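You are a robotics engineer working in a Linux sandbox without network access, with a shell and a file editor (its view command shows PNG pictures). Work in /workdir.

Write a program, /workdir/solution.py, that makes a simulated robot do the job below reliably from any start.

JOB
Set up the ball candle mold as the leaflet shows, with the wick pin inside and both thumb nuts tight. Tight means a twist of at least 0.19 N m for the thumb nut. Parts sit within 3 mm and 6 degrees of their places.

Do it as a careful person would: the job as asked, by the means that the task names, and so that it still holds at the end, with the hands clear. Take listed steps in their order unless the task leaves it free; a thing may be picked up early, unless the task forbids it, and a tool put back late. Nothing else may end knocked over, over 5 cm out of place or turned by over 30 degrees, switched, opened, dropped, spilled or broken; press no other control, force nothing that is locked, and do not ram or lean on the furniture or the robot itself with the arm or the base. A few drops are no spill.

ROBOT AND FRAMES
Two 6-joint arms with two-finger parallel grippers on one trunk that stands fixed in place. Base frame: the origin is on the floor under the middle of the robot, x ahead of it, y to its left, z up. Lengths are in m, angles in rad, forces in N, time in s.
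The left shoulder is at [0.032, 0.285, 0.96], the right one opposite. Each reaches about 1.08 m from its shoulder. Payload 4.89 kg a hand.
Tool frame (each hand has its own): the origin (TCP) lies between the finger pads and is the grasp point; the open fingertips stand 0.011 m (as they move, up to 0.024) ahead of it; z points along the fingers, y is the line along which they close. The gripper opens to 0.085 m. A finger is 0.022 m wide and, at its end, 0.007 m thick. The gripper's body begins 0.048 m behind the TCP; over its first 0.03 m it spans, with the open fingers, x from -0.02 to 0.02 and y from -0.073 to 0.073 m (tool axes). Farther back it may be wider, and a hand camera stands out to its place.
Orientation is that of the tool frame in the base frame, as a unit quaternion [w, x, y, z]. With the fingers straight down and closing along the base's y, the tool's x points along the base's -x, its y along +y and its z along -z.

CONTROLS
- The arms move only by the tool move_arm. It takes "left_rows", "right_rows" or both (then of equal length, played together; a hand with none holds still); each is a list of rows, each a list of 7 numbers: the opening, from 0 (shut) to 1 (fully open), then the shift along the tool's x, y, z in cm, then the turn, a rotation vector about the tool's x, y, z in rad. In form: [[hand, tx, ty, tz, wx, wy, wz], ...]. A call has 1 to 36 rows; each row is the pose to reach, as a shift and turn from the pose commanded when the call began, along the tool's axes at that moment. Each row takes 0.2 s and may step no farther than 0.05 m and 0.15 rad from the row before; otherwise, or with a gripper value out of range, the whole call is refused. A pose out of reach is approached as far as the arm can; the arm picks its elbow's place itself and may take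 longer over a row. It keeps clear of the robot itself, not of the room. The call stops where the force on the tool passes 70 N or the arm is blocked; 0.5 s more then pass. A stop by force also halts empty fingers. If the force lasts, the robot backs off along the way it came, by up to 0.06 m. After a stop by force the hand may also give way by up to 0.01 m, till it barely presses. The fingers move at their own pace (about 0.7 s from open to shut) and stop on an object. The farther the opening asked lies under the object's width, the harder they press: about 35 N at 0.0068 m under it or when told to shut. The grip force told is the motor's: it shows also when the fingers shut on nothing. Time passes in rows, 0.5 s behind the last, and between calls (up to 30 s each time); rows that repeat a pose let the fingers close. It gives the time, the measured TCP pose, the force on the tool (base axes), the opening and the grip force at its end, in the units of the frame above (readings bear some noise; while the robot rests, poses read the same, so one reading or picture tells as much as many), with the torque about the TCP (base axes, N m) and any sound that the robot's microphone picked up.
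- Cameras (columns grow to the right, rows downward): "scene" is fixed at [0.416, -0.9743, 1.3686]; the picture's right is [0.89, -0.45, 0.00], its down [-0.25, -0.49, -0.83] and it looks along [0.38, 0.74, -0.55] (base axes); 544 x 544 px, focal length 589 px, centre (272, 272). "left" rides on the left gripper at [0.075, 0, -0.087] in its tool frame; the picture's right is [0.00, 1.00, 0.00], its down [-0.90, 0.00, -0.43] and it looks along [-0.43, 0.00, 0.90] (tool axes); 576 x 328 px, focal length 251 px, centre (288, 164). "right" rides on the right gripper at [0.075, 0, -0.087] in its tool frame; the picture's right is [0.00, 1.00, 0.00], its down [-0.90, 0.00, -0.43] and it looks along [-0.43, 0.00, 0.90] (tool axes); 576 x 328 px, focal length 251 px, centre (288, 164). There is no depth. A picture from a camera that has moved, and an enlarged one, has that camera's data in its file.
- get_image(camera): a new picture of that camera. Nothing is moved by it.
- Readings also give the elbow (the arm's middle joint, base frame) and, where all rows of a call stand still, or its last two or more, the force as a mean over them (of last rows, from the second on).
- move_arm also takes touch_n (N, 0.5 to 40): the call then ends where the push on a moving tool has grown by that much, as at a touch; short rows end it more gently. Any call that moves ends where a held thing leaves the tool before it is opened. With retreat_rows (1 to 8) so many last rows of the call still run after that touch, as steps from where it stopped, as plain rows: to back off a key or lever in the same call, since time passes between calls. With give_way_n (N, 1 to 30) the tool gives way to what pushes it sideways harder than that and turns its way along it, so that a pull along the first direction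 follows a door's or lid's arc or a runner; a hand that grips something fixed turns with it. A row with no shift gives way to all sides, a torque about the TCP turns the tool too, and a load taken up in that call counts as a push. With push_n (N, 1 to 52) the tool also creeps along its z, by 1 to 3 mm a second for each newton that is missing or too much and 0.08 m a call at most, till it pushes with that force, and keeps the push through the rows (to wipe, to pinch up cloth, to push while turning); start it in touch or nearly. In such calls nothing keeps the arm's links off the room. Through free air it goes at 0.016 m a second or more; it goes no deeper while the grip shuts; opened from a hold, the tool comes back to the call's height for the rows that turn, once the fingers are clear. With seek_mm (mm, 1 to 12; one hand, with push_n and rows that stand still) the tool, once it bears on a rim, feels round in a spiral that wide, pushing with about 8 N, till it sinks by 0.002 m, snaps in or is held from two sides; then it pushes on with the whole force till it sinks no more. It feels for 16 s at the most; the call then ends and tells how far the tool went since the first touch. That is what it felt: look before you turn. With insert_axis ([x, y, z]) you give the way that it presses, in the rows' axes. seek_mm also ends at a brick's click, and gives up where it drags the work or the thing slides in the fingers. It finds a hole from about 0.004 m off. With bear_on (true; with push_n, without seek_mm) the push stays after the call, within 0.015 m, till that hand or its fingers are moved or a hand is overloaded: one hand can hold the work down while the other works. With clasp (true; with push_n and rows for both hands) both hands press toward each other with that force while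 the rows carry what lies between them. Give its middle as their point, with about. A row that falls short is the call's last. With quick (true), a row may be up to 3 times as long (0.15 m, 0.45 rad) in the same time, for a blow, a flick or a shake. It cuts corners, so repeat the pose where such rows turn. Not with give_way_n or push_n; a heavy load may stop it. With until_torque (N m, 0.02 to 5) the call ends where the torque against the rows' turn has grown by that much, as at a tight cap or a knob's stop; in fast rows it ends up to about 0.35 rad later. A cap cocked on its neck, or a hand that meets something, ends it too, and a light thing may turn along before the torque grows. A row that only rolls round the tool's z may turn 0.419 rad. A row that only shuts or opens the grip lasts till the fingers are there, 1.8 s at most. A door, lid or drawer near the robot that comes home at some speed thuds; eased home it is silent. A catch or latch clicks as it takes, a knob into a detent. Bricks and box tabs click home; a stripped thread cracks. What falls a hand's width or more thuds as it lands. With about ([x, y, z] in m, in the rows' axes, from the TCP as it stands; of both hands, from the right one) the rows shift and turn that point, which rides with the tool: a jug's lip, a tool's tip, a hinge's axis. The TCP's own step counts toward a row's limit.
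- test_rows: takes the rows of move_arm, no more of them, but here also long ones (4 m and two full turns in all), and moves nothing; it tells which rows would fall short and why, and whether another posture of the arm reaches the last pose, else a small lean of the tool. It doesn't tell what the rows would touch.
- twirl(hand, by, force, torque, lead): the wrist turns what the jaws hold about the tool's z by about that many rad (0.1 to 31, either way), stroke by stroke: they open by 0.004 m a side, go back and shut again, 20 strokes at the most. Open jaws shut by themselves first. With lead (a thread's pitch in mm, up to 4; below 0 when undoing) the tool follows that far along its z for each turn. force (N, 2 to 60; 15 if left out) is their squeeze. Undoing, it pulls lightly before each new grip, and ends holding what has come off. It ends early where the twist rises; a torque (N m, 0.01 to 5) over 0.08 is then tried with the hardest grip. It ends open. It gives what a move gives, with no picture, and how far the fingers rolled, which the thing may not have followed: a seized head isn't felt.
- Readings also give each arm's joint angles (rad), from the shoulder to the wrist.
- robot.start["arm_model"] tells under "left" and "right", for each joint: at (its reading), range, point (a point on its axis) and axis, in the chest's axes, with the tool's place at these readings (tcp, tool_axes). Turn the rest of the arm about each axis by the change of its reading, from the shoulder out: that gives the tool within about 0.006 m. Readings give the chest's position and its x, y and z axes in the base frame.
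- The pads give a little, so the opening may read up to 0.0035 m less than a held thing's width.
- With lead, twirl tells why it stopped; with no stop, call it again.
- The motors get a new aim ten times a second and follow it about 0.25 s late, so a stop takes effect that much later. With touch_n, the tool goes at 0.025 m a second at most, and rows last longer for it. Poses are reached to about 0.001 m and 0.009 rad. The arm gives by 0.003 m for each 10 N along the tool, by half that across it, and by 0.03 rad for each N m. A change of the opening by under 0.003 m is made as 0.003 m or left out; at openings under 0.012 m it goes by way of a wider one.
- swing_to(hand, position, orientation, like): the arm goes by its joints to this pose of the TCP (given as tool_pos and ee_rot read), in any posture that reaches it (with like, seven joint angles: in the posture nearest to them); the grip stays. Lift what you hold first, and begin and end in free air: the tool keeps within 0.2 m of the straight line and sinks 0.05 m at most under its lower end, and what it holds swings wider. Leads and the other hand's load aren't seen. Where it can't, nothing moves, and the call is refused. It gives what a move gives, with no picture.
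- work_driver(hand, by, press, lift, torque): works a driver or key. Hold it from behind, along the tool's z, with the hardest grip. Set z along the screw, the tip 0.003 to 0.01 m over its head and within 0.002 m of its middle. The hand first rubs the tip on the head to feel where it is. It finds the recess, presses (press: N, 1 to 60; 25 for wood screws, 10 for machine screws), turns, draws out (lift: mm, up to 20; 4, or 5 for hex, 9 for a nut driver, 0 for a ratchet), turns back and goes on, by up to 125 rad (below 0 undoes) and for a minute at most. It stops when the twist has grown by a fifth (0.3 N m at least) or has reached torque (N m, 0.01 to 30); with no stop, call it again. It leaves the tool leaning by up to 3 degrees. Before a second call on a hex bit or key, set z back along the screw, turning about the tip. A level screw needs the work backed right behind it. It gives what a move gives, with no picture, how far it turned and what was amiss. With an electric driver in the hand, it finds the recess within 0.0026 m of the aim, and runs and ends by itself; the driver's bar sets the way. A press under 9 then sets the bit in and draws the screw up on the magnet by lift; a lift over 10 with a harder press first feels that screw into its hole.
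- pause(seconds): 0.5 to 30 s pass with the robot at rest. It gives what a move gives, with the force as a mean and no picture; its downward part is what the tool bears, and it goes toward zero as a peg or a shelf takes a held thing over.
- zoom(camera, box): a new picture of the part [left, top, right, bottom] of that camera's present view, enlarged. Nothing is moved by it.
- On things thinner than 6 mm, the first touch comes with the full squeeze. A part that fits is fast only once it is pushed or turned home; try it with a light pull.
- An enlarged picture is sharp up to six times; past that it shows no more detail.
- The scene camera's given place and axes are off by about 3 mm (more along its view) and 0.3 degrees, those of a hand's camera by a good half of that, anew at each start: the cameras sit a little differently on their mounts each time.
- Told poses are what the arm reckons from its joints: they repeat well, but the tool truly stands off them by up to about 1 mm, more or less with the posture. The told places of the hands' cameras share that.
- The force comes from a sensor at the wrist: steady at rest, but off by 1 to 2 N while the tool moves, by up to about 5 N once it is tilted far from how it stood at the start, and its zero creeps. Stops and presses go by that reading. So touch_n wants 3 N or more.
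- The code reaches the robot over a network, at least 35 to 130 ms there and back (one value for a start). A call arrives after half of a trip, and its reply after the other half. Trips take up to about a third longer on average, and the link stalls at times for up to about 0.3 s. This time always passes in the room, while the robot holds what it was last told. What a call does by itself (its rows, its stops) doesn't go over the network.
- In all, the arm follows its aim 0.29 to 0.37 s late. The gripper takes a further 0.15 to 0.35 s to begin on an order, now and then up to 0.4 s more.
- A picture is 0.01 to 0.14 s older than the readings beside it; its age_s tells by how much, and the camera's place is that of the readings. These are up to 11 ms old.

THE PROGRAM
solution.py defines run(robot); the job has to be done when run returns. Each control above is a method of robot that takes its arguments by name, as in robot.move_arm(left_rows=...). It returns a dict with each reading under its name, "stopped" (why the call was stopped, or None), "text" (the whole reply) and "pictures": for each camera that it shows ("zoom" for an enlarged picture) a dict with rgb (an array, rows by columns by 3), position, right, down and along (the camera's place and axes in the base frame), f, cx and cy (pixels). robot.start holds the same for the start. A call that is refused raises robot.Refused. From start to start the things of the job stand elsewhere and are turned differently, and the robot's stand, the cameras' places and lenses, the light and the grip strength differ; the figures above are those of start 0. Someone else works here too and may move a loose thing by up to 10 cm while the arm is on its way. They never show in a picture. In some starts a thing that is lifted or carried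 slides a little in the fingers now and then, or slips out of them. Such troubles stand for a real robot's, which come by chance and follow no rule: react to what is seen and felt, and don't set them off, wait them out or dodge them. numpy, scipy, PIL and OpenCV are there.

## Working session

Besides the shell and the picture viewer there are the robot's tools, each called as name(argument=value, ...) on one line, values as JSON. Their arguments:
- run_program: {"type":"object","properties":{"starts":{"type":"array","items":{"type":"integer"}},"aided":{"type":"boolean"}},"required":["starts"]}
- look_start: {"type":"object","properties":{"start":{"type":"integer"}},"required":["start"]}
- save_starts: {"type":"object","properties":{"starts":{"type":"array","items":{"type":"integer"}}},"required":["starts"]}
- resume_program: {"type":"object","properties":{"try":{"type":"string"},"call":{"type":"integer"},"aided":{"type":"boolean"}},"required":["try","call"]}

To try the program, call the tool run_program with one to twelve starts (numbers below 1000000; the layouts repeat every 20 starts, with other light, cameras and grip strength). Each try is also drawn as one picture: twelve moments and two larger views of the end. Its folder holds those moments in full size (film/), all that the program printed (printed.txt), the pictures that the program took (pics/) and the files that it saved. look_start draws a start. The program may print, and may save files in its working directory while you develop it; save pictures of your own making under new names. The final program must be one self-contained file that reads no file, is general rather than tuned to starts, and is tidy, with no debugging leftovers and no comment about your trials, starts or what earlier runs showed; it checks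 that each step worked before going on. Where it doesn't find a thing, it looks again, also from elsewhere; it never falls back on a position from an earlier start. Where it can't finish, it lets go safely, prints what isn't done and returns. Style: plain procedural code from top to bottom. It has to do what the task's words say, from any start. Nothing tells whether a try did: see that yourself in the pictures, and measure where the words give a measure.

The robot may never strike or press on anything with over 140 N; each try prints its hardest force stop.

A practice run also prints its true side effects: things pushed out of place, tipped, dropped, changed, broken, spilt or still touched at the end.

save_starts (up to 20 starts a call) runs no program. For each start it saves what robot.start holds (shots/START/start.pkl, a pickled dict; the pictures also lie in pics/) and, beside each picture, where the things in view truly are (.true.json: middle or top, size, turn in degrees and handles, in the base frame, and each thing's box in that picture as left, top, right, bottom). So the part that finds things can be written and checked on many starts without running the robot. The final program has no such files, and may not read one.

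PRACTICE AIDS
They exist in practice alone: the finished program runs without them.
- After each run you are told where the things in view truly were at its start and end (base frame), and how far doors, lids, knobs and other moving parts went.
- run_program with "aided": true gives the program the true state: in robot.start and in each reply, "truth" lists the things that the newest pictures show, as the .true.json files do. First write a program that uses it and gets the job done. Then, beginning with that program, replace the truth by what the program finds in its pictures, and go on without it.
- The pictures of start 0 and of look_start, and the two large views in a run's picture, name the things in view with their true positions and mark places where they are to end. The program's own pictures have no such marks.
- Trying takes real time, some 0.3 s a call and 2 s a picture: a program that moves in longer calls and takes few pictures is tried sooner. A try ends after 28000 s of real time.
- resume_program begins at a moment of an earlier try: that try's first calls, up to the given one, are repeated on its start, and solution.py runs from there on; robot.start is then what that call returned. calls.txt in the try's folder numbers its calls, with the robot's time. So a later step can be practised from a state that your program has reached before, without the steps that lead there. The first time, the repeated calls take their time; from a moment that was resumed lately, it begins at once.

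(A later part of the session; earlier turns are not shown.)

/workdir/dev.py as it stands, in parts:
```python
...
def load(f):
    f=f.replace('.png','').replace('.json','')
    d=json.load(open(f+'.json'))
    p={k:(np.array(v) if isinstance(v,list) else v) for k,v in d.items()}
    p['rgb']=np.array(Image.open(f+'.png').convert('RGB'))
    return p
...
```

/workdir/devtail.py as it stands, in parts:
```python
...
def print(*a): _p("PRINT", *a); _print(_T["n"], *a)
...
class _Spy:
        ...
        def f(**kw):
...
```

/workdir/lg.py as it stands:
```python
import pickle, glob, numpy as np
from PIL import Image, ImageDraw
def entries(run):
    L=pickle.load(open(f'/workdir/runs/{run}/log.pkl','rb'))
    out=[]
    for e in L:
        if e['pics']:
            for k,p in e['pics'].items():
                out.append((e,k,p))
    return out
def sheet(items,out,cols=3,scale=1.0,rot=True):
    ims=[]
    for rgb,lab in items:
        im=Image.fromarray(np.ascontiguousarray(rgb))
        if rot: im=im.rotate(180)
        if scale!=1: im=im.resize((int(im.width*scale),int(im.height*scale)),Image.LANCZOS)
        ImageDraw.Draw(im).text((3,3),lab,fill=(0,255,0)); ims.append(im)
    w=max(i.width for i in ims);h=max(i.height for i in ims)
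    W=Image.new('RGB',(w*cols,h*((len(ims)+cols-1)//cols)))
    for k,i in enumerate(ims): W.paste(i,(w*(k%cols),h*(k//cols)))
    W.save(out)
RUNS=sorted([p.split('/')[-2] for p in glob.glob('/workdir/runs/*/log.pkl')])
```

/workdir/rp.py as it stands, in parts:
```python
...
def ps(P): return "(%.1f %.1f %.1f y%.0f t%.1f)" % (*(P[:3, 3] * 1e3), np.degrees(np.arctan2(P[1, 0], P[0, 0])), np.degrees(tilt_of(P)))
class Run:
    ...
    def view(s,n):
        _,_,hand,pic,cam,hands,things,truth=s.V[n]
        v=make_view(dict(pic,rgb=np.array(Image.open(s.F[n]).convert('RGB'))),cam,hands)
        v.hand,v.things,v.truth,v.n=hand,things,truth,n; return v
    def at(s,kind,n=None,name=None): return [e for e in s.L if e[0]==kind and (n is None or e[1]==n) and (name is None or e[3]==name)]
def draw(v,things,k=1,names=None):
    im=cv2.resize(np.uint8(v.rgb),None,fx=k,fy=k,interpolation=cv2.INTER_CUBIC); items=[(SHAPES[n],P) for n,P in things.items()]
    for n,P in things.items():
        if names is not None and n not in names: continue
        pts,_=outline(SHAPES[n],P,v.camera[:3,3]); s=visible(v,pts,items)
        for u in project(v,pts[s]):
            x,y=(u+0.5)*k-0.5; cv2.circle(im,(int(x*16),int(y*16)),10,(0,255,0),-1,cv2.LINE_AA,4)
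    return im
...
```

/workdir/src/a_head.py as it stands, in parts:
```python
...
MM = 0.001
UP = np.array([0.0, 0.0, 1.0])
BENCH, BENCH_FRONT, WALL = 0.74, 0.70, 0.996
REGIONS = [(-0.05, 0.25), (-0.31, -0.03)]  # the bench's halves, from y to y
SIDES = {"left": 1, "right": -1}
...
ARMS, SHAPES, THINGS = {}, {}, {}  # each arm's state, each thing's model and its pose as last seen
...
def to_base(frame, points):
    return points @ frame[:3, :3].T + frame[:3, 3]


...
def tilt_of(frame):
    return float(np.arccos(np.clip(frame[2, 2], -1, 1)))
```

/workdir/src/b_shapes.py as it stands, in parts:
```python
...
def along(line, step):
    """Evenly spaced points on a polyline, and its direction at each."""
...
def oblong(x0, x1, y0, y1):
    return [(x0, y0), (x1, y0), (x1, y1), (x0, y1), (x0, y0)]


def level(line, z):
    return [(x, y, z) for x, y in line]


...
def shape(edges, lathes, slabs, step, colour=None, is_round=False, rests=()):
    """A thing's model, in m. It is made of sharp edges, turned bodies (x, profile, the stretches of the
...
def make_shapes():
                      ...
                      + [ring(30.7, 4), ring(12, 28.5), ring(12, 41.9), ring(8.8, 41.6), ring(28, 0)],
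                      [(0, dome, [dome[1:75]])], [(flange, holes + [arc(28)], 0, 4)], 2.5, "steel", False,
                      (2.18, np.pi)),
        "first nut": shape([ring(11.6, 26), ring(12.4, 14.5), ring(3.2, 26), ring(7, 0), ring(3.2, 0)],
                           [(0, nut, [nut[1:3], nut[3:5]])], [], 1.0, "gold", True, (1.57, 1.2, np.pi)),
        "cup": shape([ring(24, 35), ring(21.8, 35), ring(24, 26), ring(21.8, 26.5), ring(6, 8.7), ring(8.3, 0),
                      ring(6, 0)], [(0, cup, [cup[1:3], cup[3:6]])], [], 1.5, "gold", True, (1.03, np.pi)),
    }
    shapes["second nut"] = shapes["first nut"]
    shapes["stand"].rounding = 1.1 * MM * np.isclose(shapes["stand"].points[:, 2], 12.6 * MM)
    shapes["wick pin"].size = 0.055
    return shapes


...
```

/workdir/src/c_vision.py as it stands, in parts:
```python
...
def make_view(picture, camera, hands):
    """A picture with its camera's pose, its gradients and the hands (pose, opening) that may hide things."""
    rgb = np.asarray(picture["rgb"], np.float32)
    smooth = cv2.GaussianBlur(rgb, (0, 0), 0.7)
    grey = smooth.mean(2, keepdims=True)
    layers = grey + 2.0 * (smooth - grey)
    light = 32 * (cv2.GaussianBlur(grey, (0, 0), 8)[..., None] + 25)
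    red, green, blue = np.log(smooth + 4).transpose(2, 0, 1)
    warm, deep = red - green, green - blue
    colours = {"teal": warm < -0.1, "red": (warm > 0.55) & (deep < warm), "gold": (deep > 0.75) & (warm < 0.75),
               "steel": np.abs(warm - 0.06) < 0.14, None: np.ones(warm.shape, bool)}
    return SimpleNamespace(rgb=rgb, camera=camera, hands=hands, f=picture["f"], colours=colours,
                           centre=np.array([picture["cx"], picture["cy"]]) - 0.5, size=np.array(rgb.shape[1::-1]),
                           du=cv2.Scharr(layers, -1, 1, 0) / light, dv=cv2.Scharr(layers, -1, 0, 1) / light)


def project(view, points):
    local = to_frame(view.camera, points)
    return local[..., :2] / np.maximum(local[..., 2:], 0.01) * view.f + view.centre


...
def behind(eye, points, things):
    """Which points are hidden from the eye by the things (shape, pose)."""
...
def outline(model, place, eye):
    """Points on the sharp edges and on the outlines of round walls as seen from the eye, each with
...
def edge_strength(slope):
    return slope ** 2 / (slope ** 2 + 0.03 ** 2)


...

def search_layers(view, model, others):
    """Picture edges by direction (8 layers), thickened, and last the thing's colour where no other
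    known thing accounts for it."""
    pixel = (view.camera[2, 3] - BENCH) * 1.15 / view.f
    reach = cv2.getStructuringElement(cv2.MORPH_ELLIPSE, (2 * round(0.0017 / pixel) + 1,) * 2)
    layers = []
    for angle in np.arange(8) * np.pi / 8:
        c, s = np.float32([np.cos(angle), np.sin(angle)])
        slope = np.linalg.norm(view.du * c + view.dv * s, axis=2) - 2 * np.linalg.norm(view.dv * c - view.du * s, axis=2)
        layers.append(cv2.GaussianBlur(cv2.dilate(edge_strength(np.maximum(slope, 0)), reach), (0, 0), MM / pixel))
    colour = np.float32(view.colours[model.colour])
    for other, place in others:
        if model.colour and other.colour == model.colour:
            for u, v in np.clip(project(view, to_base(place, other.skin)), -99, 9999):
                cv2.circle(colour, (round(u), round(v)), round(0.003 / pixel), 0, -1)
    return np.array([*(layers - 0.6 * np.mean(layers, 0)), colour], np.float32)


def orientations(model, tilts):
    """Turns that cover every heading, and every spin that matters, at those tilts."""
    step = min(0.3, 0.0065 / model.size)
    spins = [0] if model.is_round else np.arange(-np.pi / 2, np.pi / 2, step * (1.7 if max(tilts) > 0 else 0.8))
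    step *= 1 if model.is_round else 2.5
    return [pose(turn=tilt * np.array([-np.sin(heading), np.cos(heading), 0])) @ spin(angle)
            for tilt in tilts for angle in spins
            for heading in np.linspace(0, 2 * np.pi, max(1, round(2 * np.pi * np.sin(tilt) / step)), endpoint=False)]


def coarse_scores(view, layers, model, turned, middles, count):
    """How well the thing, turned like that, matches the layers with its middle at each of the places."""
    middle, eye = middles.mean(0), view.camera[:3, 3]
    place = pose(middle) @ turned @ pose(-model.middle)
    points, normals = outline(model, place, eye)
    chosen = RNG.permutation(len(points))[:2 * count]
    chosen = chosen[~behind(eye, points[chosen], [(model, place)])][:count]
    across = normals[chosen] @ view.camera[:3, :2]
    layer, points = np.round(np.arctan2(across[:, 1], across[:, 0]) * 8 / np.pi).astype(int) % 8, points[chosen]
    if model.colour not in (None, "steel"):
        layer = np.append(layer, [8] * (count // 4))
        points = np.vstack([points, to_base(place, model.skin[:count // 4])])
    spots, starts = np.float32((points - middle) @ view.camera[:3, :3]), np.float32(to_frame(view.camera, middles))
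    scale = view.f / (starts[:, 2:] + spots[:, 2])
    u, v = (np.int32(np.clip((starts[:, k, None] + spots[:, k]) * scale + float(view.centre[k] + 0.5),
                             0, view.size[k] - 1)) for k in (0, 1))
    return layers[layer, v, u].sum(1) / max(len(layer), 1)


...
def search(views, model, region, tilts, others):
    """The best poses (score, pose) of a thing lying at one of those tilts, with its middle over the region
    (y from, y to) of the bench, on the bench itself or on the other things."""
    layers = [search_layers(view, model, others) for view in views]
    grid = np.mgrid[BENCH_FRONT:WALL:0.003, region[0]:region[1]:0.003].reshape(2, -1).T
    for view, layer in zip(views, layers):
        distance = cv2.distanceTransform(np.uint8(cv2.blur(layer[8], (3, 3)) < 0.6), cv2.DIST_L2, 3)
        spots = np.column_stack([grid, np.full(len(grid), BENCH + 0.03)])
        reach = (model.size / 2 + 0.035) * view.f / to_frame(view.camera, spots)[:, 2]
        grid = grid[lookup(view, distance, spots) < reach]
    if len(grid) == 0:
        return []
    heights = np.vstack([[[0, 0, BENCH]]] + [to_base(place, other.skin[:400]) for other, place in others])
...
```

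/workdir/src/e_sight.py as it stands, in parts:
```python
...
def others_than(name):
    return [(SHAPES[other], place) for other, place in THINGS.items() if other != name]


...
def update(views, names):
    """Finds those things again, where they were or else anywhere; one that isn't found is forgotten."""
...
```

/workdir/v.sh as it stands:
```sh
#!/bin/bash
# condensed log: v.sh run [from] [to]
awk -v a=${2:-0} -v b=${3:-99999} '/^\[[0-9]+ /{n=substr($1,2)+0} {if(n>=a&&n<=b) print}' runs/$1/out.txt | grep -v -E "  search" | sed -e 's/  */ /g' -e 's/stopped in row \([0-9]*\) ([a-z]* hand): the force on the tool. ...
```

```bash
cd /workdir && ./v.sh 014_start0 50 184; echo; ./v.sh 014_start7 34 70
```

```text
[50 92] move_arm left F [-0.5, -0.4, 1.2] M [0.14, -0.02, 0.03] w 0.0777 touch 20
[52 92] held 0.63 (839 -16 754.6 y-83 t0) mv [-0.1 0.2 -0.2] 0 err [ 0.2 0.7 -0.4] y0 T0 S55 [-0.2 1. 0. ] y0
[53 93] RELEASED
[60 101] SURVEY l 2s S67 B76 !(866 -220 740.0 y-0 t0) err [ 0.3 -0.1 -0.5] y90 T0 L55 W59 G66 D66 F64 N59 C60
[60 101] PLAN wick pin right 0.05 [ 0. 0. 65.] tool (873 -171 824.6 y165 t173) end (838 -17 836.5 y-158 t173) 0s
[63 108] refine wick pin 0.61 (875 -172 745.0 y0 t0) err [0.6 0.5 0. ] y-0 T0
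[70 116] refine wick pin 0.64 (875 -172 744.4 y0 t0) err [ 1.1 -0.1 -0.6] y-0 T0
[71 118] TOOK wick pin 0.0033
[76 128] held 0.50 (839 -17 772.4 y37 t0) mv [-0.8 -0.8 0.5] 0 err [ 0.2 0.7 -0.6] y0 T0 S57 [-0.1 0.7 0. ] y0 L58 [0.7 0.2 0.3] y0
[78 132] move_arm right F [0.5, -1.1, 1.1] M [0.15, 0.05, 0.03] w 0.0033 touch 12
[80 132] held 0.48/0.46/0.48 (839 -16 757.8 y37 t1) mv [-0.4 0.3 0.4] 1 err [ 0.8 0.3 -0.3] y-0 T0 S53 [-0. 0.5 0. ] y0 L58 [0.8 0.1 0.2] y0
[81 134] RELEASED
[87 141] SURVEY lw 2s S66 B78 !(866 -220 740.0 y-0 t0) err [ 0.4 -0.1 -0.5] y90 T0 L54 W49 G67 D65 F65 N57 C64
[87 141] PLAN gasket right 0.92 [54. 0. 1.5] tool (915 -250 774.9 y180 t165) end (832 31 814.0 y-83 t165) 0s
[91 149] refine gasket 0.62 (866 -249 754.1 y-0 t0) err [-0.1 0.7 0.6] y-0 T0
[96 154] refine gasket 0.62 (866 -250 754.1 y-1 t0) err [0.1 0.5 0.6] y-1 T0
[97 156] TOOK gasket 0.0201
[104 174] held 0.54 (839 -18 879.9 y98 t1) mv [ 0.2 -0.7 -0. ] 1 err [-0.1 -0.2 0.4] y1 T0 S54 [-0.3 0.8 -0. ] y0
[108 178] held 0.54 (839 -18 812.9 y97 t1) mv [-0.2 -0.3 0.1] 0 err [-0.2 0.5 0.4] y0 T1 S44 [-0.7 0.6 0. ] y-0
[115 186] held 0.55 (839 -17 793.4 y97 t1) mv [0.2 0.6 0.5] 1 err [-0.3 0.1 0.9] y1 T0 S41 [-0. 0.6 0. ] y0
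[116 188] RELEASED
[123 196] SURVEY lwg 2s S72 B77 !(866 -220 740.0 y-0 t0) err [ 0.3 -0.3 -0.5] y90 T0 W48 G64 D66 F64 N59 C63
[123 196] PLAN dome left 0.16 [ 0. 0. 38.] tool (888 157 795.8 y149 t173) end (836 -17 846.8 y157 t173) 0s
[127 204] refine dome 0.59 (890 156 739.9 y89 t0) err [-0.3 1.2 -0.1] y0 T0
[133 210] refine dome 0.59 (890 156 739.8 y89 t0) err [-0.3 1.3 -0.2] y0 T0
[134 212] TOOK dome 0.0231
[140 224] held 0.58 (839 -16 875.0 y98 t0) mv [0.8 1.1 0. ] 0 err [ 0.3 0.7 -0. ] y1 T0 S61 [-0.3 0.5 -0. ] y0
[148 232] held 0.63 (839 -18 807.7 y97 t0) mv [-0. -0.2 -0.2] 0 err [-0.1 0.4 -0.3] y-0 T1 S57 [-0.3 0.6 -0. ] y0
[151 238] move_arm left F [-0.2, -0.4, 0.7] M [0.08, -0.02, 0.04] w 0.0231 touch 15
[153 238] held 0.62 (839 -17 791.0 y97 t0) mv [0.3 0.2 0.1] 0 err [-0.2 0.9 0. ] y0 T0 S59 [-0.2 0.7 -0. ] y0
[154 239] RELEASED
[160 246] SURVEY lgd 7s S71 B76 !(866 -220 740.0 y-0 t0) err [ 0.4 -0.3 -0.5] y90 T0 W54* !(766 -145 743.8 y89 t90) err [ -18.8 -127.8 -67.1] y0 T0 D66 F64 N61 C63
[160 246] PLAN dome left 1.66 [ 0. 0. 38.] tool (836 -17 847.3 y172 t173) end (763 116 795.8 y150 t173) 0s
[164 260] refine dome 0.60 (839 -17 791.0 y97 t0) err [-0.3 1. 0. ] y0 T0
[169 265] refine dome 0.59 (839 -17 791.0 y97 t0) err [-0.4 0.9 0. ] y-0 T0
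[170 267] TOOK dome 0.0231
[175 274] held 0.62 (766 115 759.9 y76 t1) mv [ 0.5 1.1 -0. ] 1 err [-0.6 0.6 -0.1] y0 T1
[177 279] move_arm left F [-0.1, -0.9, 0.8] M [0.09, -0.06, 0.0] w 0.0228 touch 15
[178 280] RELEASED
[184 286] SURVEY l 16s S68 B76 !(866 -220 740.0 y-0 t0) err [ 0.2 -0.3 -0.5] y90 T0 W51* !(786 45 755.3 y7 t89) err [-31.3 -21. -36. ] y-0 T67 gasket:LOST(0.00) D68 F63 N59 C63
[184 286] PLAN wick pin None 0s
[184 286] PLAN wick pin None 0s
[184 286] PLAN wick pin None 0s
[184 286] PRINT Setback: there is no way to take the wick pin

[37 69] refine lower half 0.60 (777 162 739.7 y-93 t0) err [ 0. -0.6 -0.3] y0 T0
[38 72] TOOK lower half 0.0775
[41 78] move_arm right F [6.3, -6.8, 4.8] M [-0.22, -0.46, -0.29] w 0.0103 stopped in row 1 (right hand): the held thing left the tool; the commanded 
[41 78] PRINT Setback: the lower half has slipped out of the fingers
[55 101] refine stand 0.26 (876 -14 740.0 y65 t0) err [-1.5 0.2 -0. ] y-0 T0
[55 101] refine stand 0.26 (876 -14 740.0 y65 t0) err [-1.5 0.2 -0. ] y-0 T0
[55 101] refine stand 0.26 (876 -14 740.0 y65 t0) err [-1.5 0.2 -0. ] y-0 T0
[63 123] PRINT Setback: the stand is nowhere to be seen
```

```bash
cd /workdir && ./v.sh 014_start7 20 38; cat > cl.py <<'E'
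import pickle,sys,numpy as np
L=pickle.load(open(f'/workdir/runs/{sys.argv[1]}/log2.pkl','rb'))
for e in L:
    if e[0]=='call' and int(sys.argv[2])<=e[1]<=int(sys.argv[3]):
        r=e[4]; h=e[3].get('hand') or ('left' if 'left_rows' in e[3] else 'right')
        print(e[1],'%.1f'%r['t'],h,len(e[3].get(h+'_rows',[])),{k:v for k,v in e[3].items() if 'rows' not in k and k!='hand'},r[h+'_tool_pos'],'F',r[h+'_contact_force'],'M',r[h+'_moment'],r[h+'_opening'],(r['stopped'] or '')[:int(sys.argv[4]) if len(sys.argv)>4 else 50])
E
python cl.py 014_start7 38 44 400; python rp.py 014_start7 36o 37o 44 45 
```

```text
[22 40] mount [-1.7 -0.8 -1.7] [1.1 1.6 1. ] (891 -31 740.0 y62 t0) 0.67
[24 40] refine stand 0.64 (889 -30 740.0 y62 t0) err [-0.8 0.5 0. ] y0 T0
[24 40] refine stand 0.46 (891 -29 740.0 y62 t0) err [0.5 1.5 0. ] y0 T0
[24 40] offsets [(array([ 1. , 0.2, -0. ]), array([ 0.5, -0.7, -0. ])), (array([-1. , -0.2, 0. ]), array([-0.9, -1.7, -0. ]))]
[28 40] SURVEY 16s S49* !(893 -29 740.0 y62 t0) err [3. 2.2 0. ] y0 T0 S66 B53* !(851 -214 740.0 y0 t0) err [-0.8 -1.1 -0.5] y-90 T0 L52* W55 G63* D60* F64* N55 C56
[28 40] PLAN lower half right 0.47 [ 0. 0. 32.] tool (776 161 777.2 y-111 t156) end (888 -33 790.3 y-136 t156) 0s
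[32 64] refine lower half 0.60 (777 163 739.4 y-93 t0) err [ 0.2 -0.3 -0.6] y0 T0
[37 69] refine lower half 0.60 (777 162 739.7 y-93 t0) err [ 0. -0.6 -0.3] y0 T0
[38 72] TOOK lower half 0.0775
38 71.5 right 1 {} [0.7775, 0.1612, 0.7758] F [-2.1, -0.5, -0.4] M [0.09, -0.26, -0.09] 0.0775 
39 73.6 right 7 {'touch_n': 10} [0.7775, 0.1611, 0.808] F [-1.9, 0.0, -0.8] M [-0.01, -0.23, -0.12] 0.0775 
40 77.5 right 16 {} [0.889, -0.033, 0.8174] F [2.2, -4.4, 2.1] M [-0.17, -0.24, -0.09] 0.0704 
41 78.3 right 1 {'touch_n': 8} [0.8943, -0.04, 0.8204] F [6.3, -6.8, 4.8] M [-0.22, -0.46, -0.29] 0.0103 stopped in row 1 (right hand): the held thing left the tool; the commanded pose is now the measured one
42 80.2 right 1 {} [0.8915, -0.0357, 0.8184] F [-2.0, 0.0, 0.7] M [-0.05, -0.22, -0.1] 0.0851 
43 81.5 right 3 {} [0.8913, -0.0359, 0.8421] F [-1.3, -0.3, 0.1] M [-0.01, -0.15, -0.06] 0.0851 
44 86.2 right 20 {} [0.7293, -0.178, 1.0171] F [-1.7, -0.8, 0.4] M [0.04, -0.16, -0.07] 0.0851 Traceback (most recent call last):
  File "/workdir/rp.py", line 31, in <module>
    v=R.view(int(a.rstrip('o'))); later=[e for e in R.L if e[0] in('view',) and e[1]>v.n+3]
  File "/workdir/rp.py", line 14, in view
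    _,_,hand,pic,cam,hands,things,truth=s.V[n]
                                        ~~~^^^
KeyError: 44
```

```bash
cd /workdir && python rp.py 014_start7 25o 26o 46 47 
```

```text
(no output)
```

View /workdir/pics/a.png

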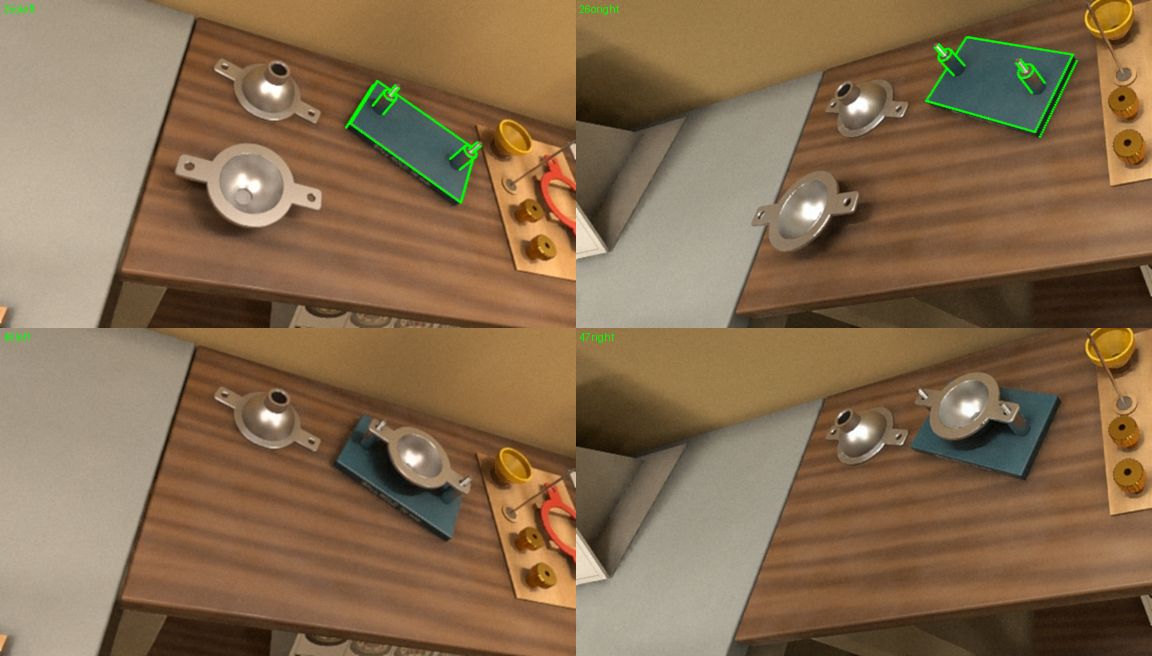

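View /workdir/runs/014_start7/film.png

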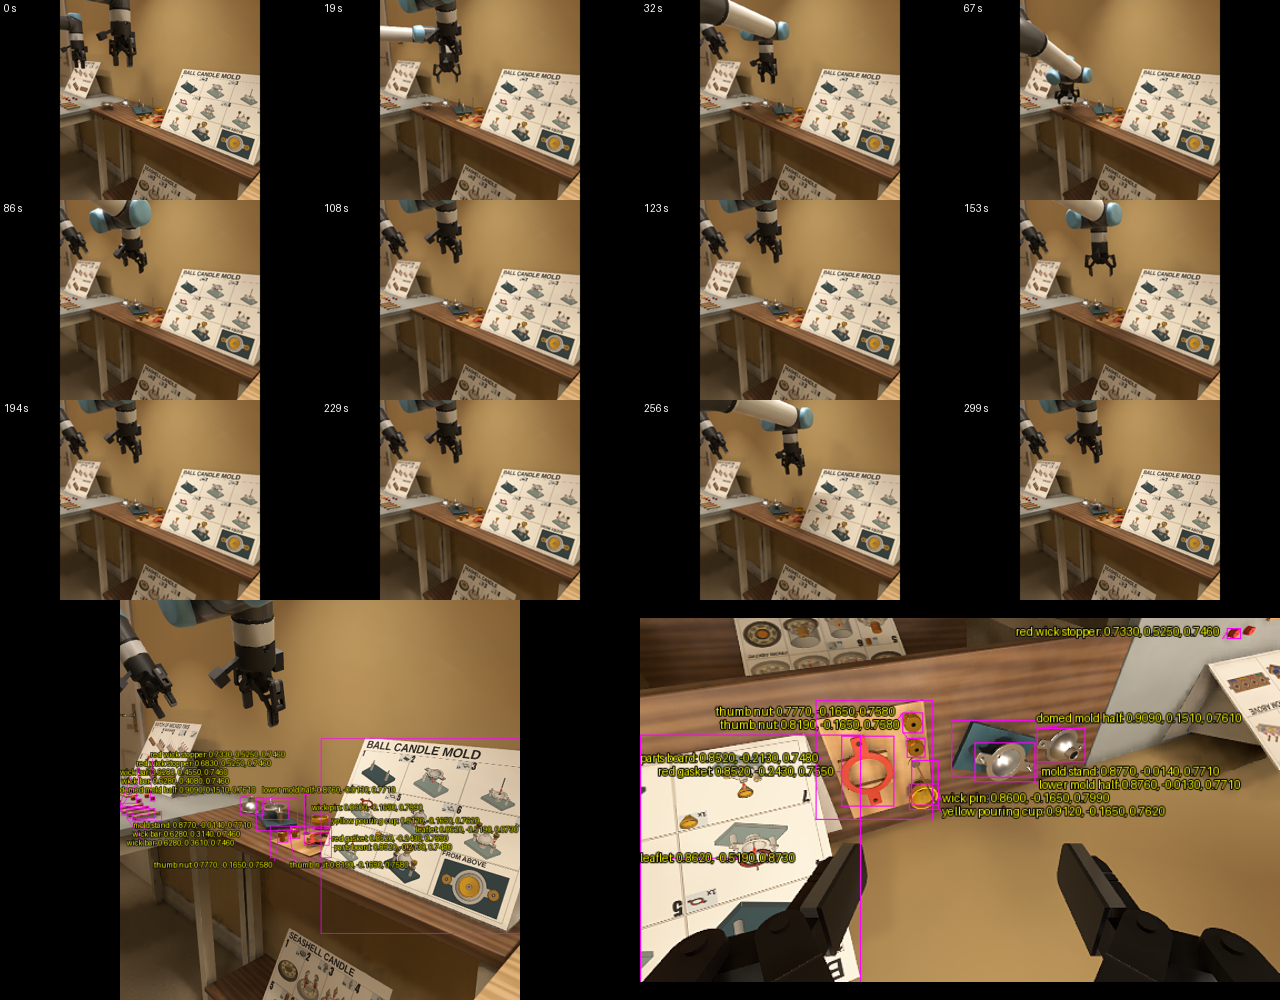

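```bash
cd /workdir && sed -n 37,43p runs/014_start7/calls.txt | cut -c1-150; python - <<'E'
import pickle,numpy as np
L=pickle.load(open('/workdir/runs/014_start7/log2.pkl','rb'))
rows=[e for e in L if e[0]=='call' and e[1]==40][0][3]['right_rows']
open('/workdir/solution.py','w').write('''
import numpy as np
from scipy.spatial.transform import Rotation as R
ROWS=%r
def P(r):
    M=np.eye(4); M[:3,:3]=R.from_rotvec(r[4:]).as_matrix(); M[:3,3]=np.array(r[1:4])/100; return M
def run(robot):
    cur=np.eye(4)
    for k in range(0,16,2):
        L=[np.linalg.inv(cur)@P(r) for r in ROWS[k:k+2]]; cur=P(ROWS[k+1])
        r=robot.move_arm(right_rows=[[0,*(100*M[:3,3]),*R.from_matrix(M[:3,:3]).as_rotvec()] for M in L])
        p=robot.zoom(camera="left",box=[200,40,440,176])
        t=[t for t in p["truth"] if t["name"] in("lower mold half","mold stand")]
        print(k,r["t"],r["right_tool_pos"],r["right_contact_force"],r["right_opening"],[(u["centre"],u["yaw"],u["tilt"]) for u in t])
'''%rows)
E
```

```text
37 69.5 s zoom
38 71.5 s move_arm
39 73.6 s move_arm
40 77.5 s move_arm
41 78.3 s move_arm
42 80.2 s move_arm
43 81.5 s move_arm
```

resume_program(try="014_start7", call=39, aided=true)

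```text
start 7: the program ran to its end; ended at 83 s after 16 calls; force stops 0; side effects: none; picture: runs/015_start7/film.png
truly, at the start (base frame, m): mold stand middle [0.89, -0.031, 0.771], turned -118.0 degrees; lower mold half middle [0.777, 0.163, 0.757], turned -93.0 degrees; wick pin middle [0.86, -0.165, 0.799], turned -90.0 degrees; red gasket middle [0.852, -0.243, 0.755], turned 0.0 degrees; domed mold half middle [0.909, 0.151, 0.761], turned -108.0 degrees; yellow pouring cup middle [0.912, -0.165, 0.762], turned -90.0 degrees; thumb nut middle [0.819, -0.165, 0.758], turned -90.0 degrees; thumb nut middle [0.777, -0.165, 0.758], turned -90.0 degrees; wick bar middle [0.628, 0.314, 0.746], turned 0.0 degrees; wick bar middle [0.628, 0.361, 0.746], turned 0.0 degrees; wick bar middle [0.628, 0.408, 0.746], turned 0.0 degrees; wick bar middle [0.628, 0.455, 0.746], turned 0.0 degrees; red wick stopper middle [0.683, 0.525, 0.746], turned -90.0 degrees; red wick stopper middle [0.733, 0.525, 0.746], turned -90.0 degrees; parts board middle [0.852, -0.213, 0.748], turned -90.0 degrees; leaflet middle [0.862, -0.519, 0.873], turned -92.0 degrees
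truly, at the end (base frame, m): mold stand middle [0.89, -0.031, 0.771], turned -118.0 degrees; lower mold half middle [0.885, -0.028, 0.771], turned -125.0 degrees; wick pin middle [0.86, -0.165, 0.799], turned -90.0 degrees; red gasket middle [0.852, -0.243, 0.755], turned 0.0 degrees; domed mold half middle [0.909, 0.151, 0.761], turned -108.0 degrees; yellow pouring cup middle [0.912, -0.165, 0.762], turned -90.0 degrees; thumb nut middle [0.819, -0.165, 0.758], turned -90.0 degrees; thumb nut middle [0.777, -0.165, 0.758], turned -90.0 degrees; parts board middle [0.852, -0.213, 0.748], turned -90.0 degrees; wick bar middle [0.628, 0.314, 0.746], turned 0.0 degrees; wick bar middle [0.628, 0.361, 0.746], turned 0.0 degrees; wick bar middle [0.628, 0.408, 0.746], turned 0.0 degrees; wick bar middle [0.628, 0.455, 0.746], turned 0.0 degrees; red wick stopper middle [0.683, 0.525, 0.746], turned -90.0 degrees; red wick stopper middle [0.733, 0.525, 0.746], turned -90.0 degrees
0 74.7 [0.7912, 0.1367, 0.8085] [-1.8, 0.0, -1.3] 0.0775 [([0.89, -0.031, 0.771], -118.0, 0), ([0.792, 0.138, 0.79], -96.0, 0)]
2 75.8 [0.8059, 0.1128, 0.8102] [-2.0, -0.7, -0.5] 0.0775 [([0.89, -0.031, 0.771], -118.0, 0), ([0.807, 0.113, 0.791], -100.0, 0)]
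4 77.0 [0.8194, 0.0883, 0.8113] [-1.4, -0.4, -1.0] 0.0775 [([0.89, -0.031, 0.771], -118.0, 0), ([0.82, 0.089, 0.792], -103.0, 0)]
6 78.1 [0.8333, 0.064, 0.8125] [-1.9, -0.4, -0.6] 0.0775 [([0.89, -0.031, 0.771], -118.0, 0), ([0.834, 0.065, 0.793], -106.0, 0)]
8 79.2 [0.8468, 0.0403, 0.8135] [-1.5, 0.1, -0.6] 0.0775 [([0.89, -0.031, 0.771], -118.0, 0), ([0.848, 0.041, 0.795], -109.0, 0)]
10 80.3 [0.8609, 0.0159, 0.8148] [-1.9, -0.2, -0.1] 0.0775 [([0.89, -0.031, 0.771], -118.0, 0), ([0.862, 0.017, 0.796], -112.0, 0)]
12 81.5 [0.8751, -0.0085, 0.8161] [-2.0, 0.3, -0.3] 0.0775 [([0.89, -0.031, 0.771], -118.0, 0), ([0.876, -0.008, 0.797], -115.0, 0)]
14 82.9 [0.8885, -0.0325, 0.8167] [-2.3, -0.1, 0.1] 0.0639 [([0.89, -0.031, 0.771], -118.0, 0), ([0.885, -0.028, 0.772], -125.0, 1)]
```

```bash
cd /workdir && cat > t3.py <<'E'
from rp import *
R=Run('014_start0'); ims=[]
for n in (160,184):
    for e in R.at('refine',n,'wick pin'): print(n,'%.2f'%e[6][0],ps(e[6][1]))
    T=R.at('survey',n)[0][3]
    for k in (n-3,n-2) if n==184 else (n-3,n):
        v=R.view(k); ims.append((draw(v,T,1,['wick pin']),str(k)))
sheet(ims,'/workdir/pics/a.png',2)
E
python t3.py; ./v.sh 014_start2 120 225 | grep -E "SURVEY|PLAN|refine wick"
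```

```text
160 0.26 (839.2 -16.2 758.6 y37 t0.0)
160 0.22 (783.5 -307.4 740.2 y0 t4.0)
160 0.54 (766.2 -144.6 743.8 y89 t89.9)
160 0.47 (804.2 -89.0 754.1 y7 t89.3)
160 0.49 (786.4 44.5 755.3 y7 t90.1)
184 0.00 (766.9 -147.1 741.5 y90 t90.0)
184 0.21 (784.1 -307.8 739.9 y0 t4.5)
184 0.37 (786.9 53.8 751.6 y6 t87.3)
184 0.51 (786.3 44.7 755.3 y7 t89.2)
184 0.44 (780.9 67.1 759.7 y9 t91.9)
[146 227] SURVEY lwg 2s S72 B73 !(876 -205 740.0 y-0 t0) err [-0.6 1.4 -0.5] y90 T0 W49 G67 D63 F68 N62 C70
[146 227] PLAN dome left 0.21 [ 0. 0. 38.] tool (906 160 795.2 y170 t165) end (836 -19 846.4 y179 t165) 0s
[182 278] SURVEY lgd 25s S71 B72 !(876 -205 740.0 y-0 t0) err [-0.6 1.3 -0.5] y90 T0 W50* !(780 -133 746.3 y-3 t85) err [ -64.5 -166.1 -59.5] y0 T0 D62 F65 N62 C72
[182 278] PLAN dome left 1.67 [ 0. 0. 38.] tool (838 -19 848.0 y163 t173) end (763 117 795.8 y135 t173) 0s
[211 341] SURVEY l 13s S74 B74 !(876 -205 740.0 y-0 t0) err [-0.8 1.4 -0.5] y90 T0 W50 !(780 -134 746.4 y-3 t84) err [ -50.7 -195.2 -39.1] y-0 T69 gasket:LOST(0.00) D64 F67 N61 C70
[211 341] PLAN wick pin right 4.72 [ 0. 0. 65.] tool (763 -205 771.6 y108 t136) end (818 -25 832.0 y-166 t126) 0s
[214 360] refine wick pin 0.33 (778 -135 747.8 y-2 t85) err [ -51.4 -196.2 -38.1] y0 T69
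[222 367] refine wick pin 0.37 (778 -134 749.0 y-3 t84) err [ -52. -195.4 -36.7] y-0 T69
```

View /workdir/pics/a.png

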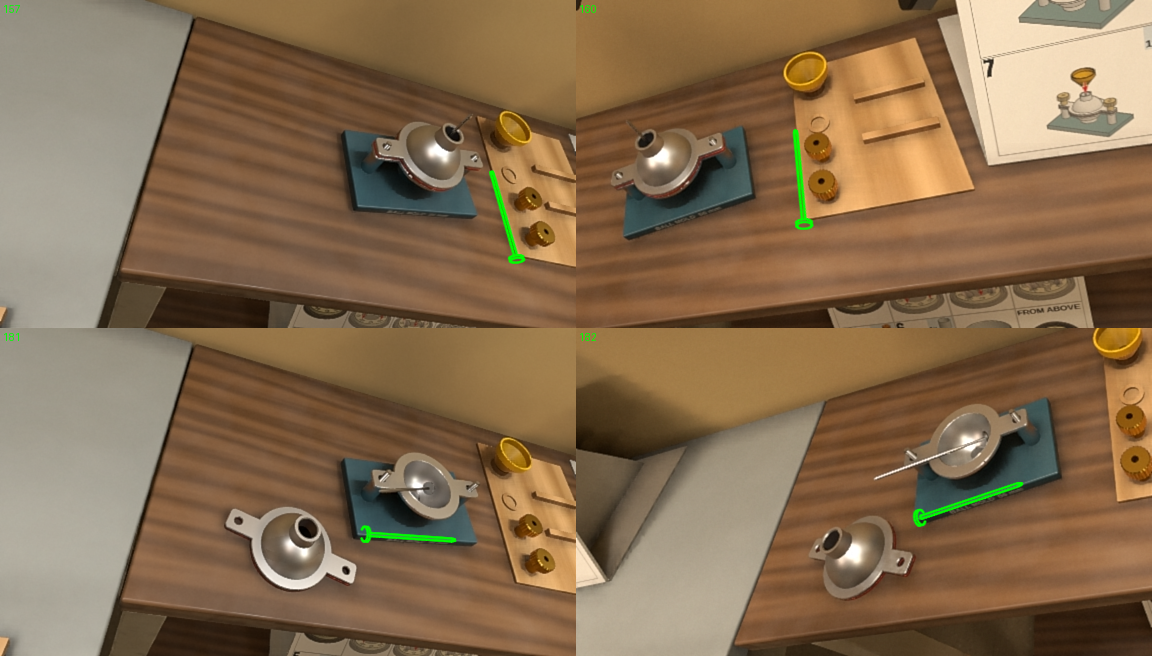

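```bash
cd /workdir && cat > ed.py <<'E'
def sub(f,a,b):
    p='/workdir/'+(f if f.startswith('dev') else 'src/'+f); s=open(p).read(); assert s.count(a)==1,(f,s.count(a),a); open(p,'w').write(s.replace(a,b))
def between(f,a,b,new):
    p='/workdir/'+(f if f.startswith('dev') else 'src/'+f); s=open(p).read(); i=s.index(a); j=s.index(b,i) if b else len(s); open(p,'w').write(s[:i]+new+s[j:])
E
python - <<'E'
from ed import *
between('c_vision.py','def search_layers','def orientations','''def edge_direction(view, normals):
    """In which of eight directions the edges with those normals run in the picture."""
    across = normals @ view.camera[:3, :2]
    return np.round(np.arctan2(across[:, 1], across[:, 0]) * 8 / np.pi).astype(int) % 8


def search_layers(view, model, others):
    """Picture edges by direction (8 layers), thickened, and last the thing's colour; all without what
    the other known things account for."""
    pixel = (view.camera[2, 3] - BENCH) * 1.15 / view.f
    layers = []
    for angle in np.arange(8) * np.pi / 8:
        c, s = np.float32([np.cos(angle), np.sin(angle)])
        slope, askew = (np.linalg.norm(view.du * u + view.dv * v, axis=2) for u, v in ((c, s), (-s, c)))
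        layers.append(edge_strength(np.maximum(slope - 2 * askew, 0)))
    colour = np.float32(view.colours[model.colour])
    for other, place in others:
        points, normals = outline(other, place, view.camera[:3, 3])
        seen = ~behind(view.camera[:3, 3], points, others)
        marks = [(layers[k], point) for point, way in zip(points[seen], edge_direction(view, normals[seen]))
                 for k in (way - 1, way, way - 7)]
        if model.colour and other.colour == model.colour:
            marks += [(colour, point) for point in to_base(place, other.skin)]
        for layer, point in marks:
            u, v = np.clip(project(view, point), -99, 9999)
            cv2.circle(layer, (round(u), round(v)), round(0.0028 / pixel), 0, -1)
    reach = cv2.getStructuringElement(cv2.MORPH_ELLIPSE, (2 * round(0.0017 / pixel) + 1,) * 2)
    layers = [cv2.GaussianBlur(cv2.dilate(layer, reach), (0, 0), MM / pixel) for layer in layers]
    return np.array([*(layers - 0.6 * np.mean(layers, 0)), colour], np.float32)


''')
sub('c_vision.py','''    across = normals[chosen] @ view.camera[:3, :2]
    layer, points = np.round(np.arctan2(across[:, 1], across[:, 0]) * 8 / np.pi).astype(int) % 8, points[chosen]
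''','''    layer, points = edge_direction(view, normals[chosen]), points[chosen]
''')
sub('c_vision.py','np.mgrid[BENCH_FRONT:WALL:0.003,','np.mgrid[BENCH_FRONT + 0.008:WALL - 0.006:0.003,')
sub('a_head.py','(-0.31, -0.03)]','(-0.295, -0.03)]')
E
cat > t3.py <<'E'
from rp import *
for run,n in (('014_start0',184),('014_start2',211),('014_start0',160)):
    R=Run(run); T=dict(R.at('survey',n)[0][3]); T.pop('wick pin'); THINGS.clear(); THINGS.update(T)
    V=[R.view(k) for k in range(n-3,n+1)]; print([(t['centre'],t['tilt']) for t in V[0].truth if t['name']=='wick pin'])
    m=SHAPES['wick pin']
    for tilts in (m.rests,np.arange(0.3,np.pi,0.3)):
        t0=time.time(); F=[f for reg,v in zip(REGIONS,(V[:2],V[2:])) for f in search(v,m,reg,tilts,others_than('wick pin'))]
        F.sort(key=lambda f:-f[0]); print('%.0fs'%(time.time()-t0),[('%.2f'%s,to_base(P,UP*0.054).round(3).tolist(),round(np.degrees(tilt_of(P)))) for s,P in F[:4]])
E
python t3.py
```

```text
[([0.824, 0.012, 0.792], 67)]
5s [('0.38', [0.795, -0.044, 0.754], 88), ('0.37', [0.794, -0.041, 0.749], 86), ('0.36', [0.791, -0.031, 0.758], 89), ('0.36', [0.792, -0.032, 0.753], 84)]
20s [('0.00', [0.953, 0.153, 0.778], 53), ('0.00', [0.953, 0.172, 0.778], 52), ('0.00', [0.953, 0.135, 0.778], 53), ('0.00', [0.967, 0.179, 0.765], 69)]
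[([0.827, 0.008, 0.791], 69)]
5s [('0.35', [0.789, -0.043, 0.75], 87), ('0.34', [0.789, -0.034, 0.75], 89), ('0.00', [0.983, 0.197, 0.75], 88), ('0.00', [0.983, 0.186, 0.75], 87)]
18s [('0.00', [0.948, 0.222, 0.783], 53), ('0.00', [0.983, 0.2, 0.75], 86), ('0.00', [0.947, 0.168, 0.783], 53), ('0.00', [0.953, 0.135, 0.778], 53)]
[([0.839, -0.017, 0.811], 0)]
5s [('0.34', [0.794, -0.04, 0.749], 85), ('0.33', [0.795, -0.05, 0.75], 87), ('0.31', [0.791, -0.03, 0.751], 85), ('0.30', [0.798, -0.064, 0.749], 91)]
19s [('0.00', [0.98, 0.201, 0.753], 103), ('0.00', [0.98, 0.18, 0.753], 102), ('0.00', [0.976, 0.167, 0.757], 104), ('0.00', [0.949, 0.139, 0.781], 49)]
```

```bash
cd /workdir && python - <<'E'
from ed import *
sub('b_shapes.py','''    shapes["second nut"] =''','''    shapes["bench"] = shape([level(oblong(BENCH_FRONT / MM, WALL / MM, -300, 244), BENCH / MM)], [], [], 2.5) if 0 else None
    shapes["second nut"] =''')
sub('b_shapes.py','''    shapes["bench"] = shape([level(oblong(BENCH_FRONT / MM, WALL / MM, -300, 244), BENCH / MM)], [], [], 2.5) if 0 else None
''','')
sub('c_vision.py','''    for other, place in others:
        points, normals = outline(other, place, view.camera[:3, 3])
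        seen = ~behind(view.camera[:3, 3], points, others)
        marks = [(layers[k], point) for point, way in zip(points[seen], edge_direction(view, normals[seen]))
                 for k in (way - 1, way, way - 7)]
        if model.colour and other.colour == model.colour:
            marks += [(colour, point) for point in to_base(place, other.skin)]
        for layer, point in marks:
            u, v = np.clip(project(view, point), -99, 9999)
            cv2.circle(layer, (round(u), round(v)), round(0.0028 / pixel), 0, -1)
''','''    border, ways = along(level(oblong(BENCH_FRONT, WALL, -0.4, BENCH_END), BENCH), 0.002)
    edges = [(border, np.cross(ways, border - eye))] + [outline(other, place, eye) for other, place in others]
    points, normals = map(np.vstack, zip(*edges))
    seen = ~behind(eye, points, others)
    marks = [(layers[k], point) for point, way in zip(points[seen], edge_direction(view, normals[seen]))
             for k in (way - 1, way, way - 7)]
    marks += [(colour, point) for other, place in others if model.colour and other.colour == model.colour
              for point in to_base(place, other.skin)]
    for layer, point in marks:
        u, v = np.clip(project(view, point), -99, 9999)
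        cv2.circle(layer, (round(u), round(v)), round(0.0028 / pixel), 0, -1)
''')
sub('c_vision.py','''    pixel = (view.camera[2, 3] - BENCH) * 1.15 / view.f
    layers = []
''','''    eye, layers = view.camera[:3, 3], []
    pixel = (eye[2] - BENCH) * 1.15 / view.f
''')
sub('a_head.py','BENCH, BENCH_FRONT, WALL = 0.74, 0.70, 0.996','BENCH, BENCH_FRONT, BENCH_END, WALL = 0.74, 0.70, 0.244, 0.996')
E
cat > t4.py <<'E'
from rp import *
run,n='014_start0',184
R=Run(run); T=dict(R.at('survey',n)[0][3]); T.pop('wick pin'); THINGS.clear(); THINGS.update(T)
V=[R.view(k) for k in range(n-3,n+1)]; ims=[]
for v in V[:2]:
    L=search_layers(v,SHAPES['wick pin'],others_than('wick pin')); ims.append((np.uint8(np.clip(L[:8].max(0)*300,0,255))[...,None].repeat(3,2),'x'))
sheet(ims,'/workdir/pics/a.png',2)
E
python t4.py; python t3.py
```

```text
[([0.824, 0.012, 0.792], 67)]
6s [('0.38', [0.795, -0.044, 0.754], 88), ('0.37', [0.794, -0.041, 0.749], 86), ('0.36', [0.792, -0.032, 0.753], 84), ('0.35', [0.796, -0.049, 0.749], 86)]
19s [('0.00', [0.846, 0.132, 0.772], 119), ('0.00', [0.925, 0.144, 0.782], 136), ('0.00', [0.937, 0.145, 0.769], 120), ('0.00', [0.953, 0.196, 0.75], 89)]
[([0.827, 0.008, 0.791], 69)]
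5s [('0.39', [0.792, -0.035, 0.752], 86), ('0.36', [0.792, -0.046, 0.752], 86), ('0.34', [0.789, -0.033, 0.751], 92), ('0.34', [0.789, -0.034, 0.75], 89)]
18s [('0.36', [0.789, -0.031, 0.751], 88), ('0.00', [0.953, 0.197, 0.75], 89), ('0.00', [0.949, 0.093, 0.752], 87), ('0.00', [0.782, -0.005, 0.766], 106)]
[([0.839, -0.017, 0.811], 0)]
6s [('0.39', [0.791, -0.007, 0.753], 88), ('0.34', [0.793, -0.032, 0.753], 84), ('0.34', [0.791, -0.03, 0.751], 82), ('0.34', [0.794, -0.04, 0.749], 85)]
20s [('0.32', [0.795, -0.049, 0.754], 88), ('0.31', [0.794, -0.048, 0.753], 86), ('0.30', [0.791, -0.034, 0.753], 85), ('0.00', [0.951, -0.038, 0.757], 104)]
```

View /workdir/pics/a.png

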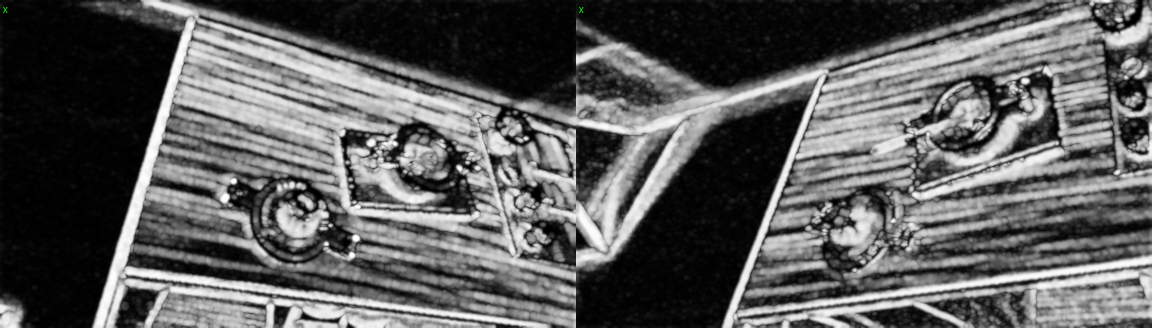

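```bash
cd /workdir && python - <<'E'
from ed import *
sub('c_vision.py','''        layers.append(edge_strength(np.maximum(slope - 2 * askew, 0)))
''','''        layers.append(edge_strength(np.maximum(slope - 2 * askew, 0)))
        if model is SHAPES["wick pin"]:
            layers[-1] = edge_strength(0.25 * thin_lines(view, 0.003 / pixel * np.array([c, s])))
''')
sub('c_vision.py','''def search_layers''','''def thin_lines(view, offset):
    """By how much each pixel differs, in the same way, from both that lie that offset to its sides."""
    sides = [view.layers - cv2.warpAffine(view.layers, np.column_stack([np.eye(2), sign * offset]), view.size.tolist())
             for sign in (-1, 1)]
    contrast = np.sqrt(np.maximum((sides[0] * sides[1]).sum(2), 0)) - 0.3 * np.linalg.norm(sides[0] - sides[1], axis=2)
    return np.maximum(contrast / view.light - 0.05, 0)


def search_layers''')
sub('c_vision.py','''    light = 32 * (cv2.GaussianBlur(grey, (0, 0), 8)[..., None] + 25)
''','''    light = cv2.GaussianBlur(grey, (0, 0), 8) + 25
    du, dv = (cv2.Scharr(layers, -1, *order) / (32 * light[..., None]) for order in ((1, 0), (0, 1)))
''')
between('c_vision.py','    return SimpleNamespace(rgb=rgb, camera','def project','''    return SimpleNamespace(rgb=rgb, camera=camera, hands=hands, f=picture["f"], size=np.array(rgb.shape[1::-1]),
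                           centre=np.array([picture["cx"], picture["cy"]]) - 0.5,
                           layers=layers, light=light, du=du, dv=dv, colours=colours)


''')
E
python t4.py; python t3.py
```

```text
[([0.824, 0.012, 0.792], 67)]
5s [('0.38', [0.832, -0.238, 0.755], 87), ('0.34', [0.838, -0.031, 0.787], 83), ('0.32', [0.848, -0.018, 0.768], 83), ('0.32', [0.84, -0.026, 0.78], 87)]
18s [('0.52', [0.839, -0.017, 0.779], 61), ('0.45', [0.832, 0.007, 0.784], 52), ('0.43', [0.834, 0.006, 0.781], 132), ('0.41', [0.821, 0.017, 0.795], 50)]
[([0.827, 0.008, 0.791], 69)]
5s [('0.41', [0.829, 0.006, 0.79], 82), ('0.39', [0.837, -0.03, 0.787], 83), ('0.36', [0.829, 0.01, 0.789], 86), ('0.35', [0.831, 0.006, 0.787], 93)]
18s [('0.51', [0.832, 0.004, 0.784], 56), ('0.50', [0.83, 0.002, 0.789], 117), ('0.45', [0.829, 0.01, 0.789], 52), ('0.43', [0.833, 0.026, 0.781], 55)]
[([0.839, -0.017, 0.811], 0)]
5s [('0.22', [0.878, -0.214, 0.755], 89), ('0.14', [0.934, -0.136, 0.751], 88), ('0.12', [0.937, -0.142, 0.751], 87), ('0.07', [0.893, 0.031, 0.754], 89)]
18s [('0.36', [0.831, -0.223, 0.758], 103), ('0.34', [0.833, 0.002, 0.845], 49), ('0.29', [0.825, 0.043, 0.811], 53), ('0.24', [0.886, -0.052, 0.783], 51)]
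```

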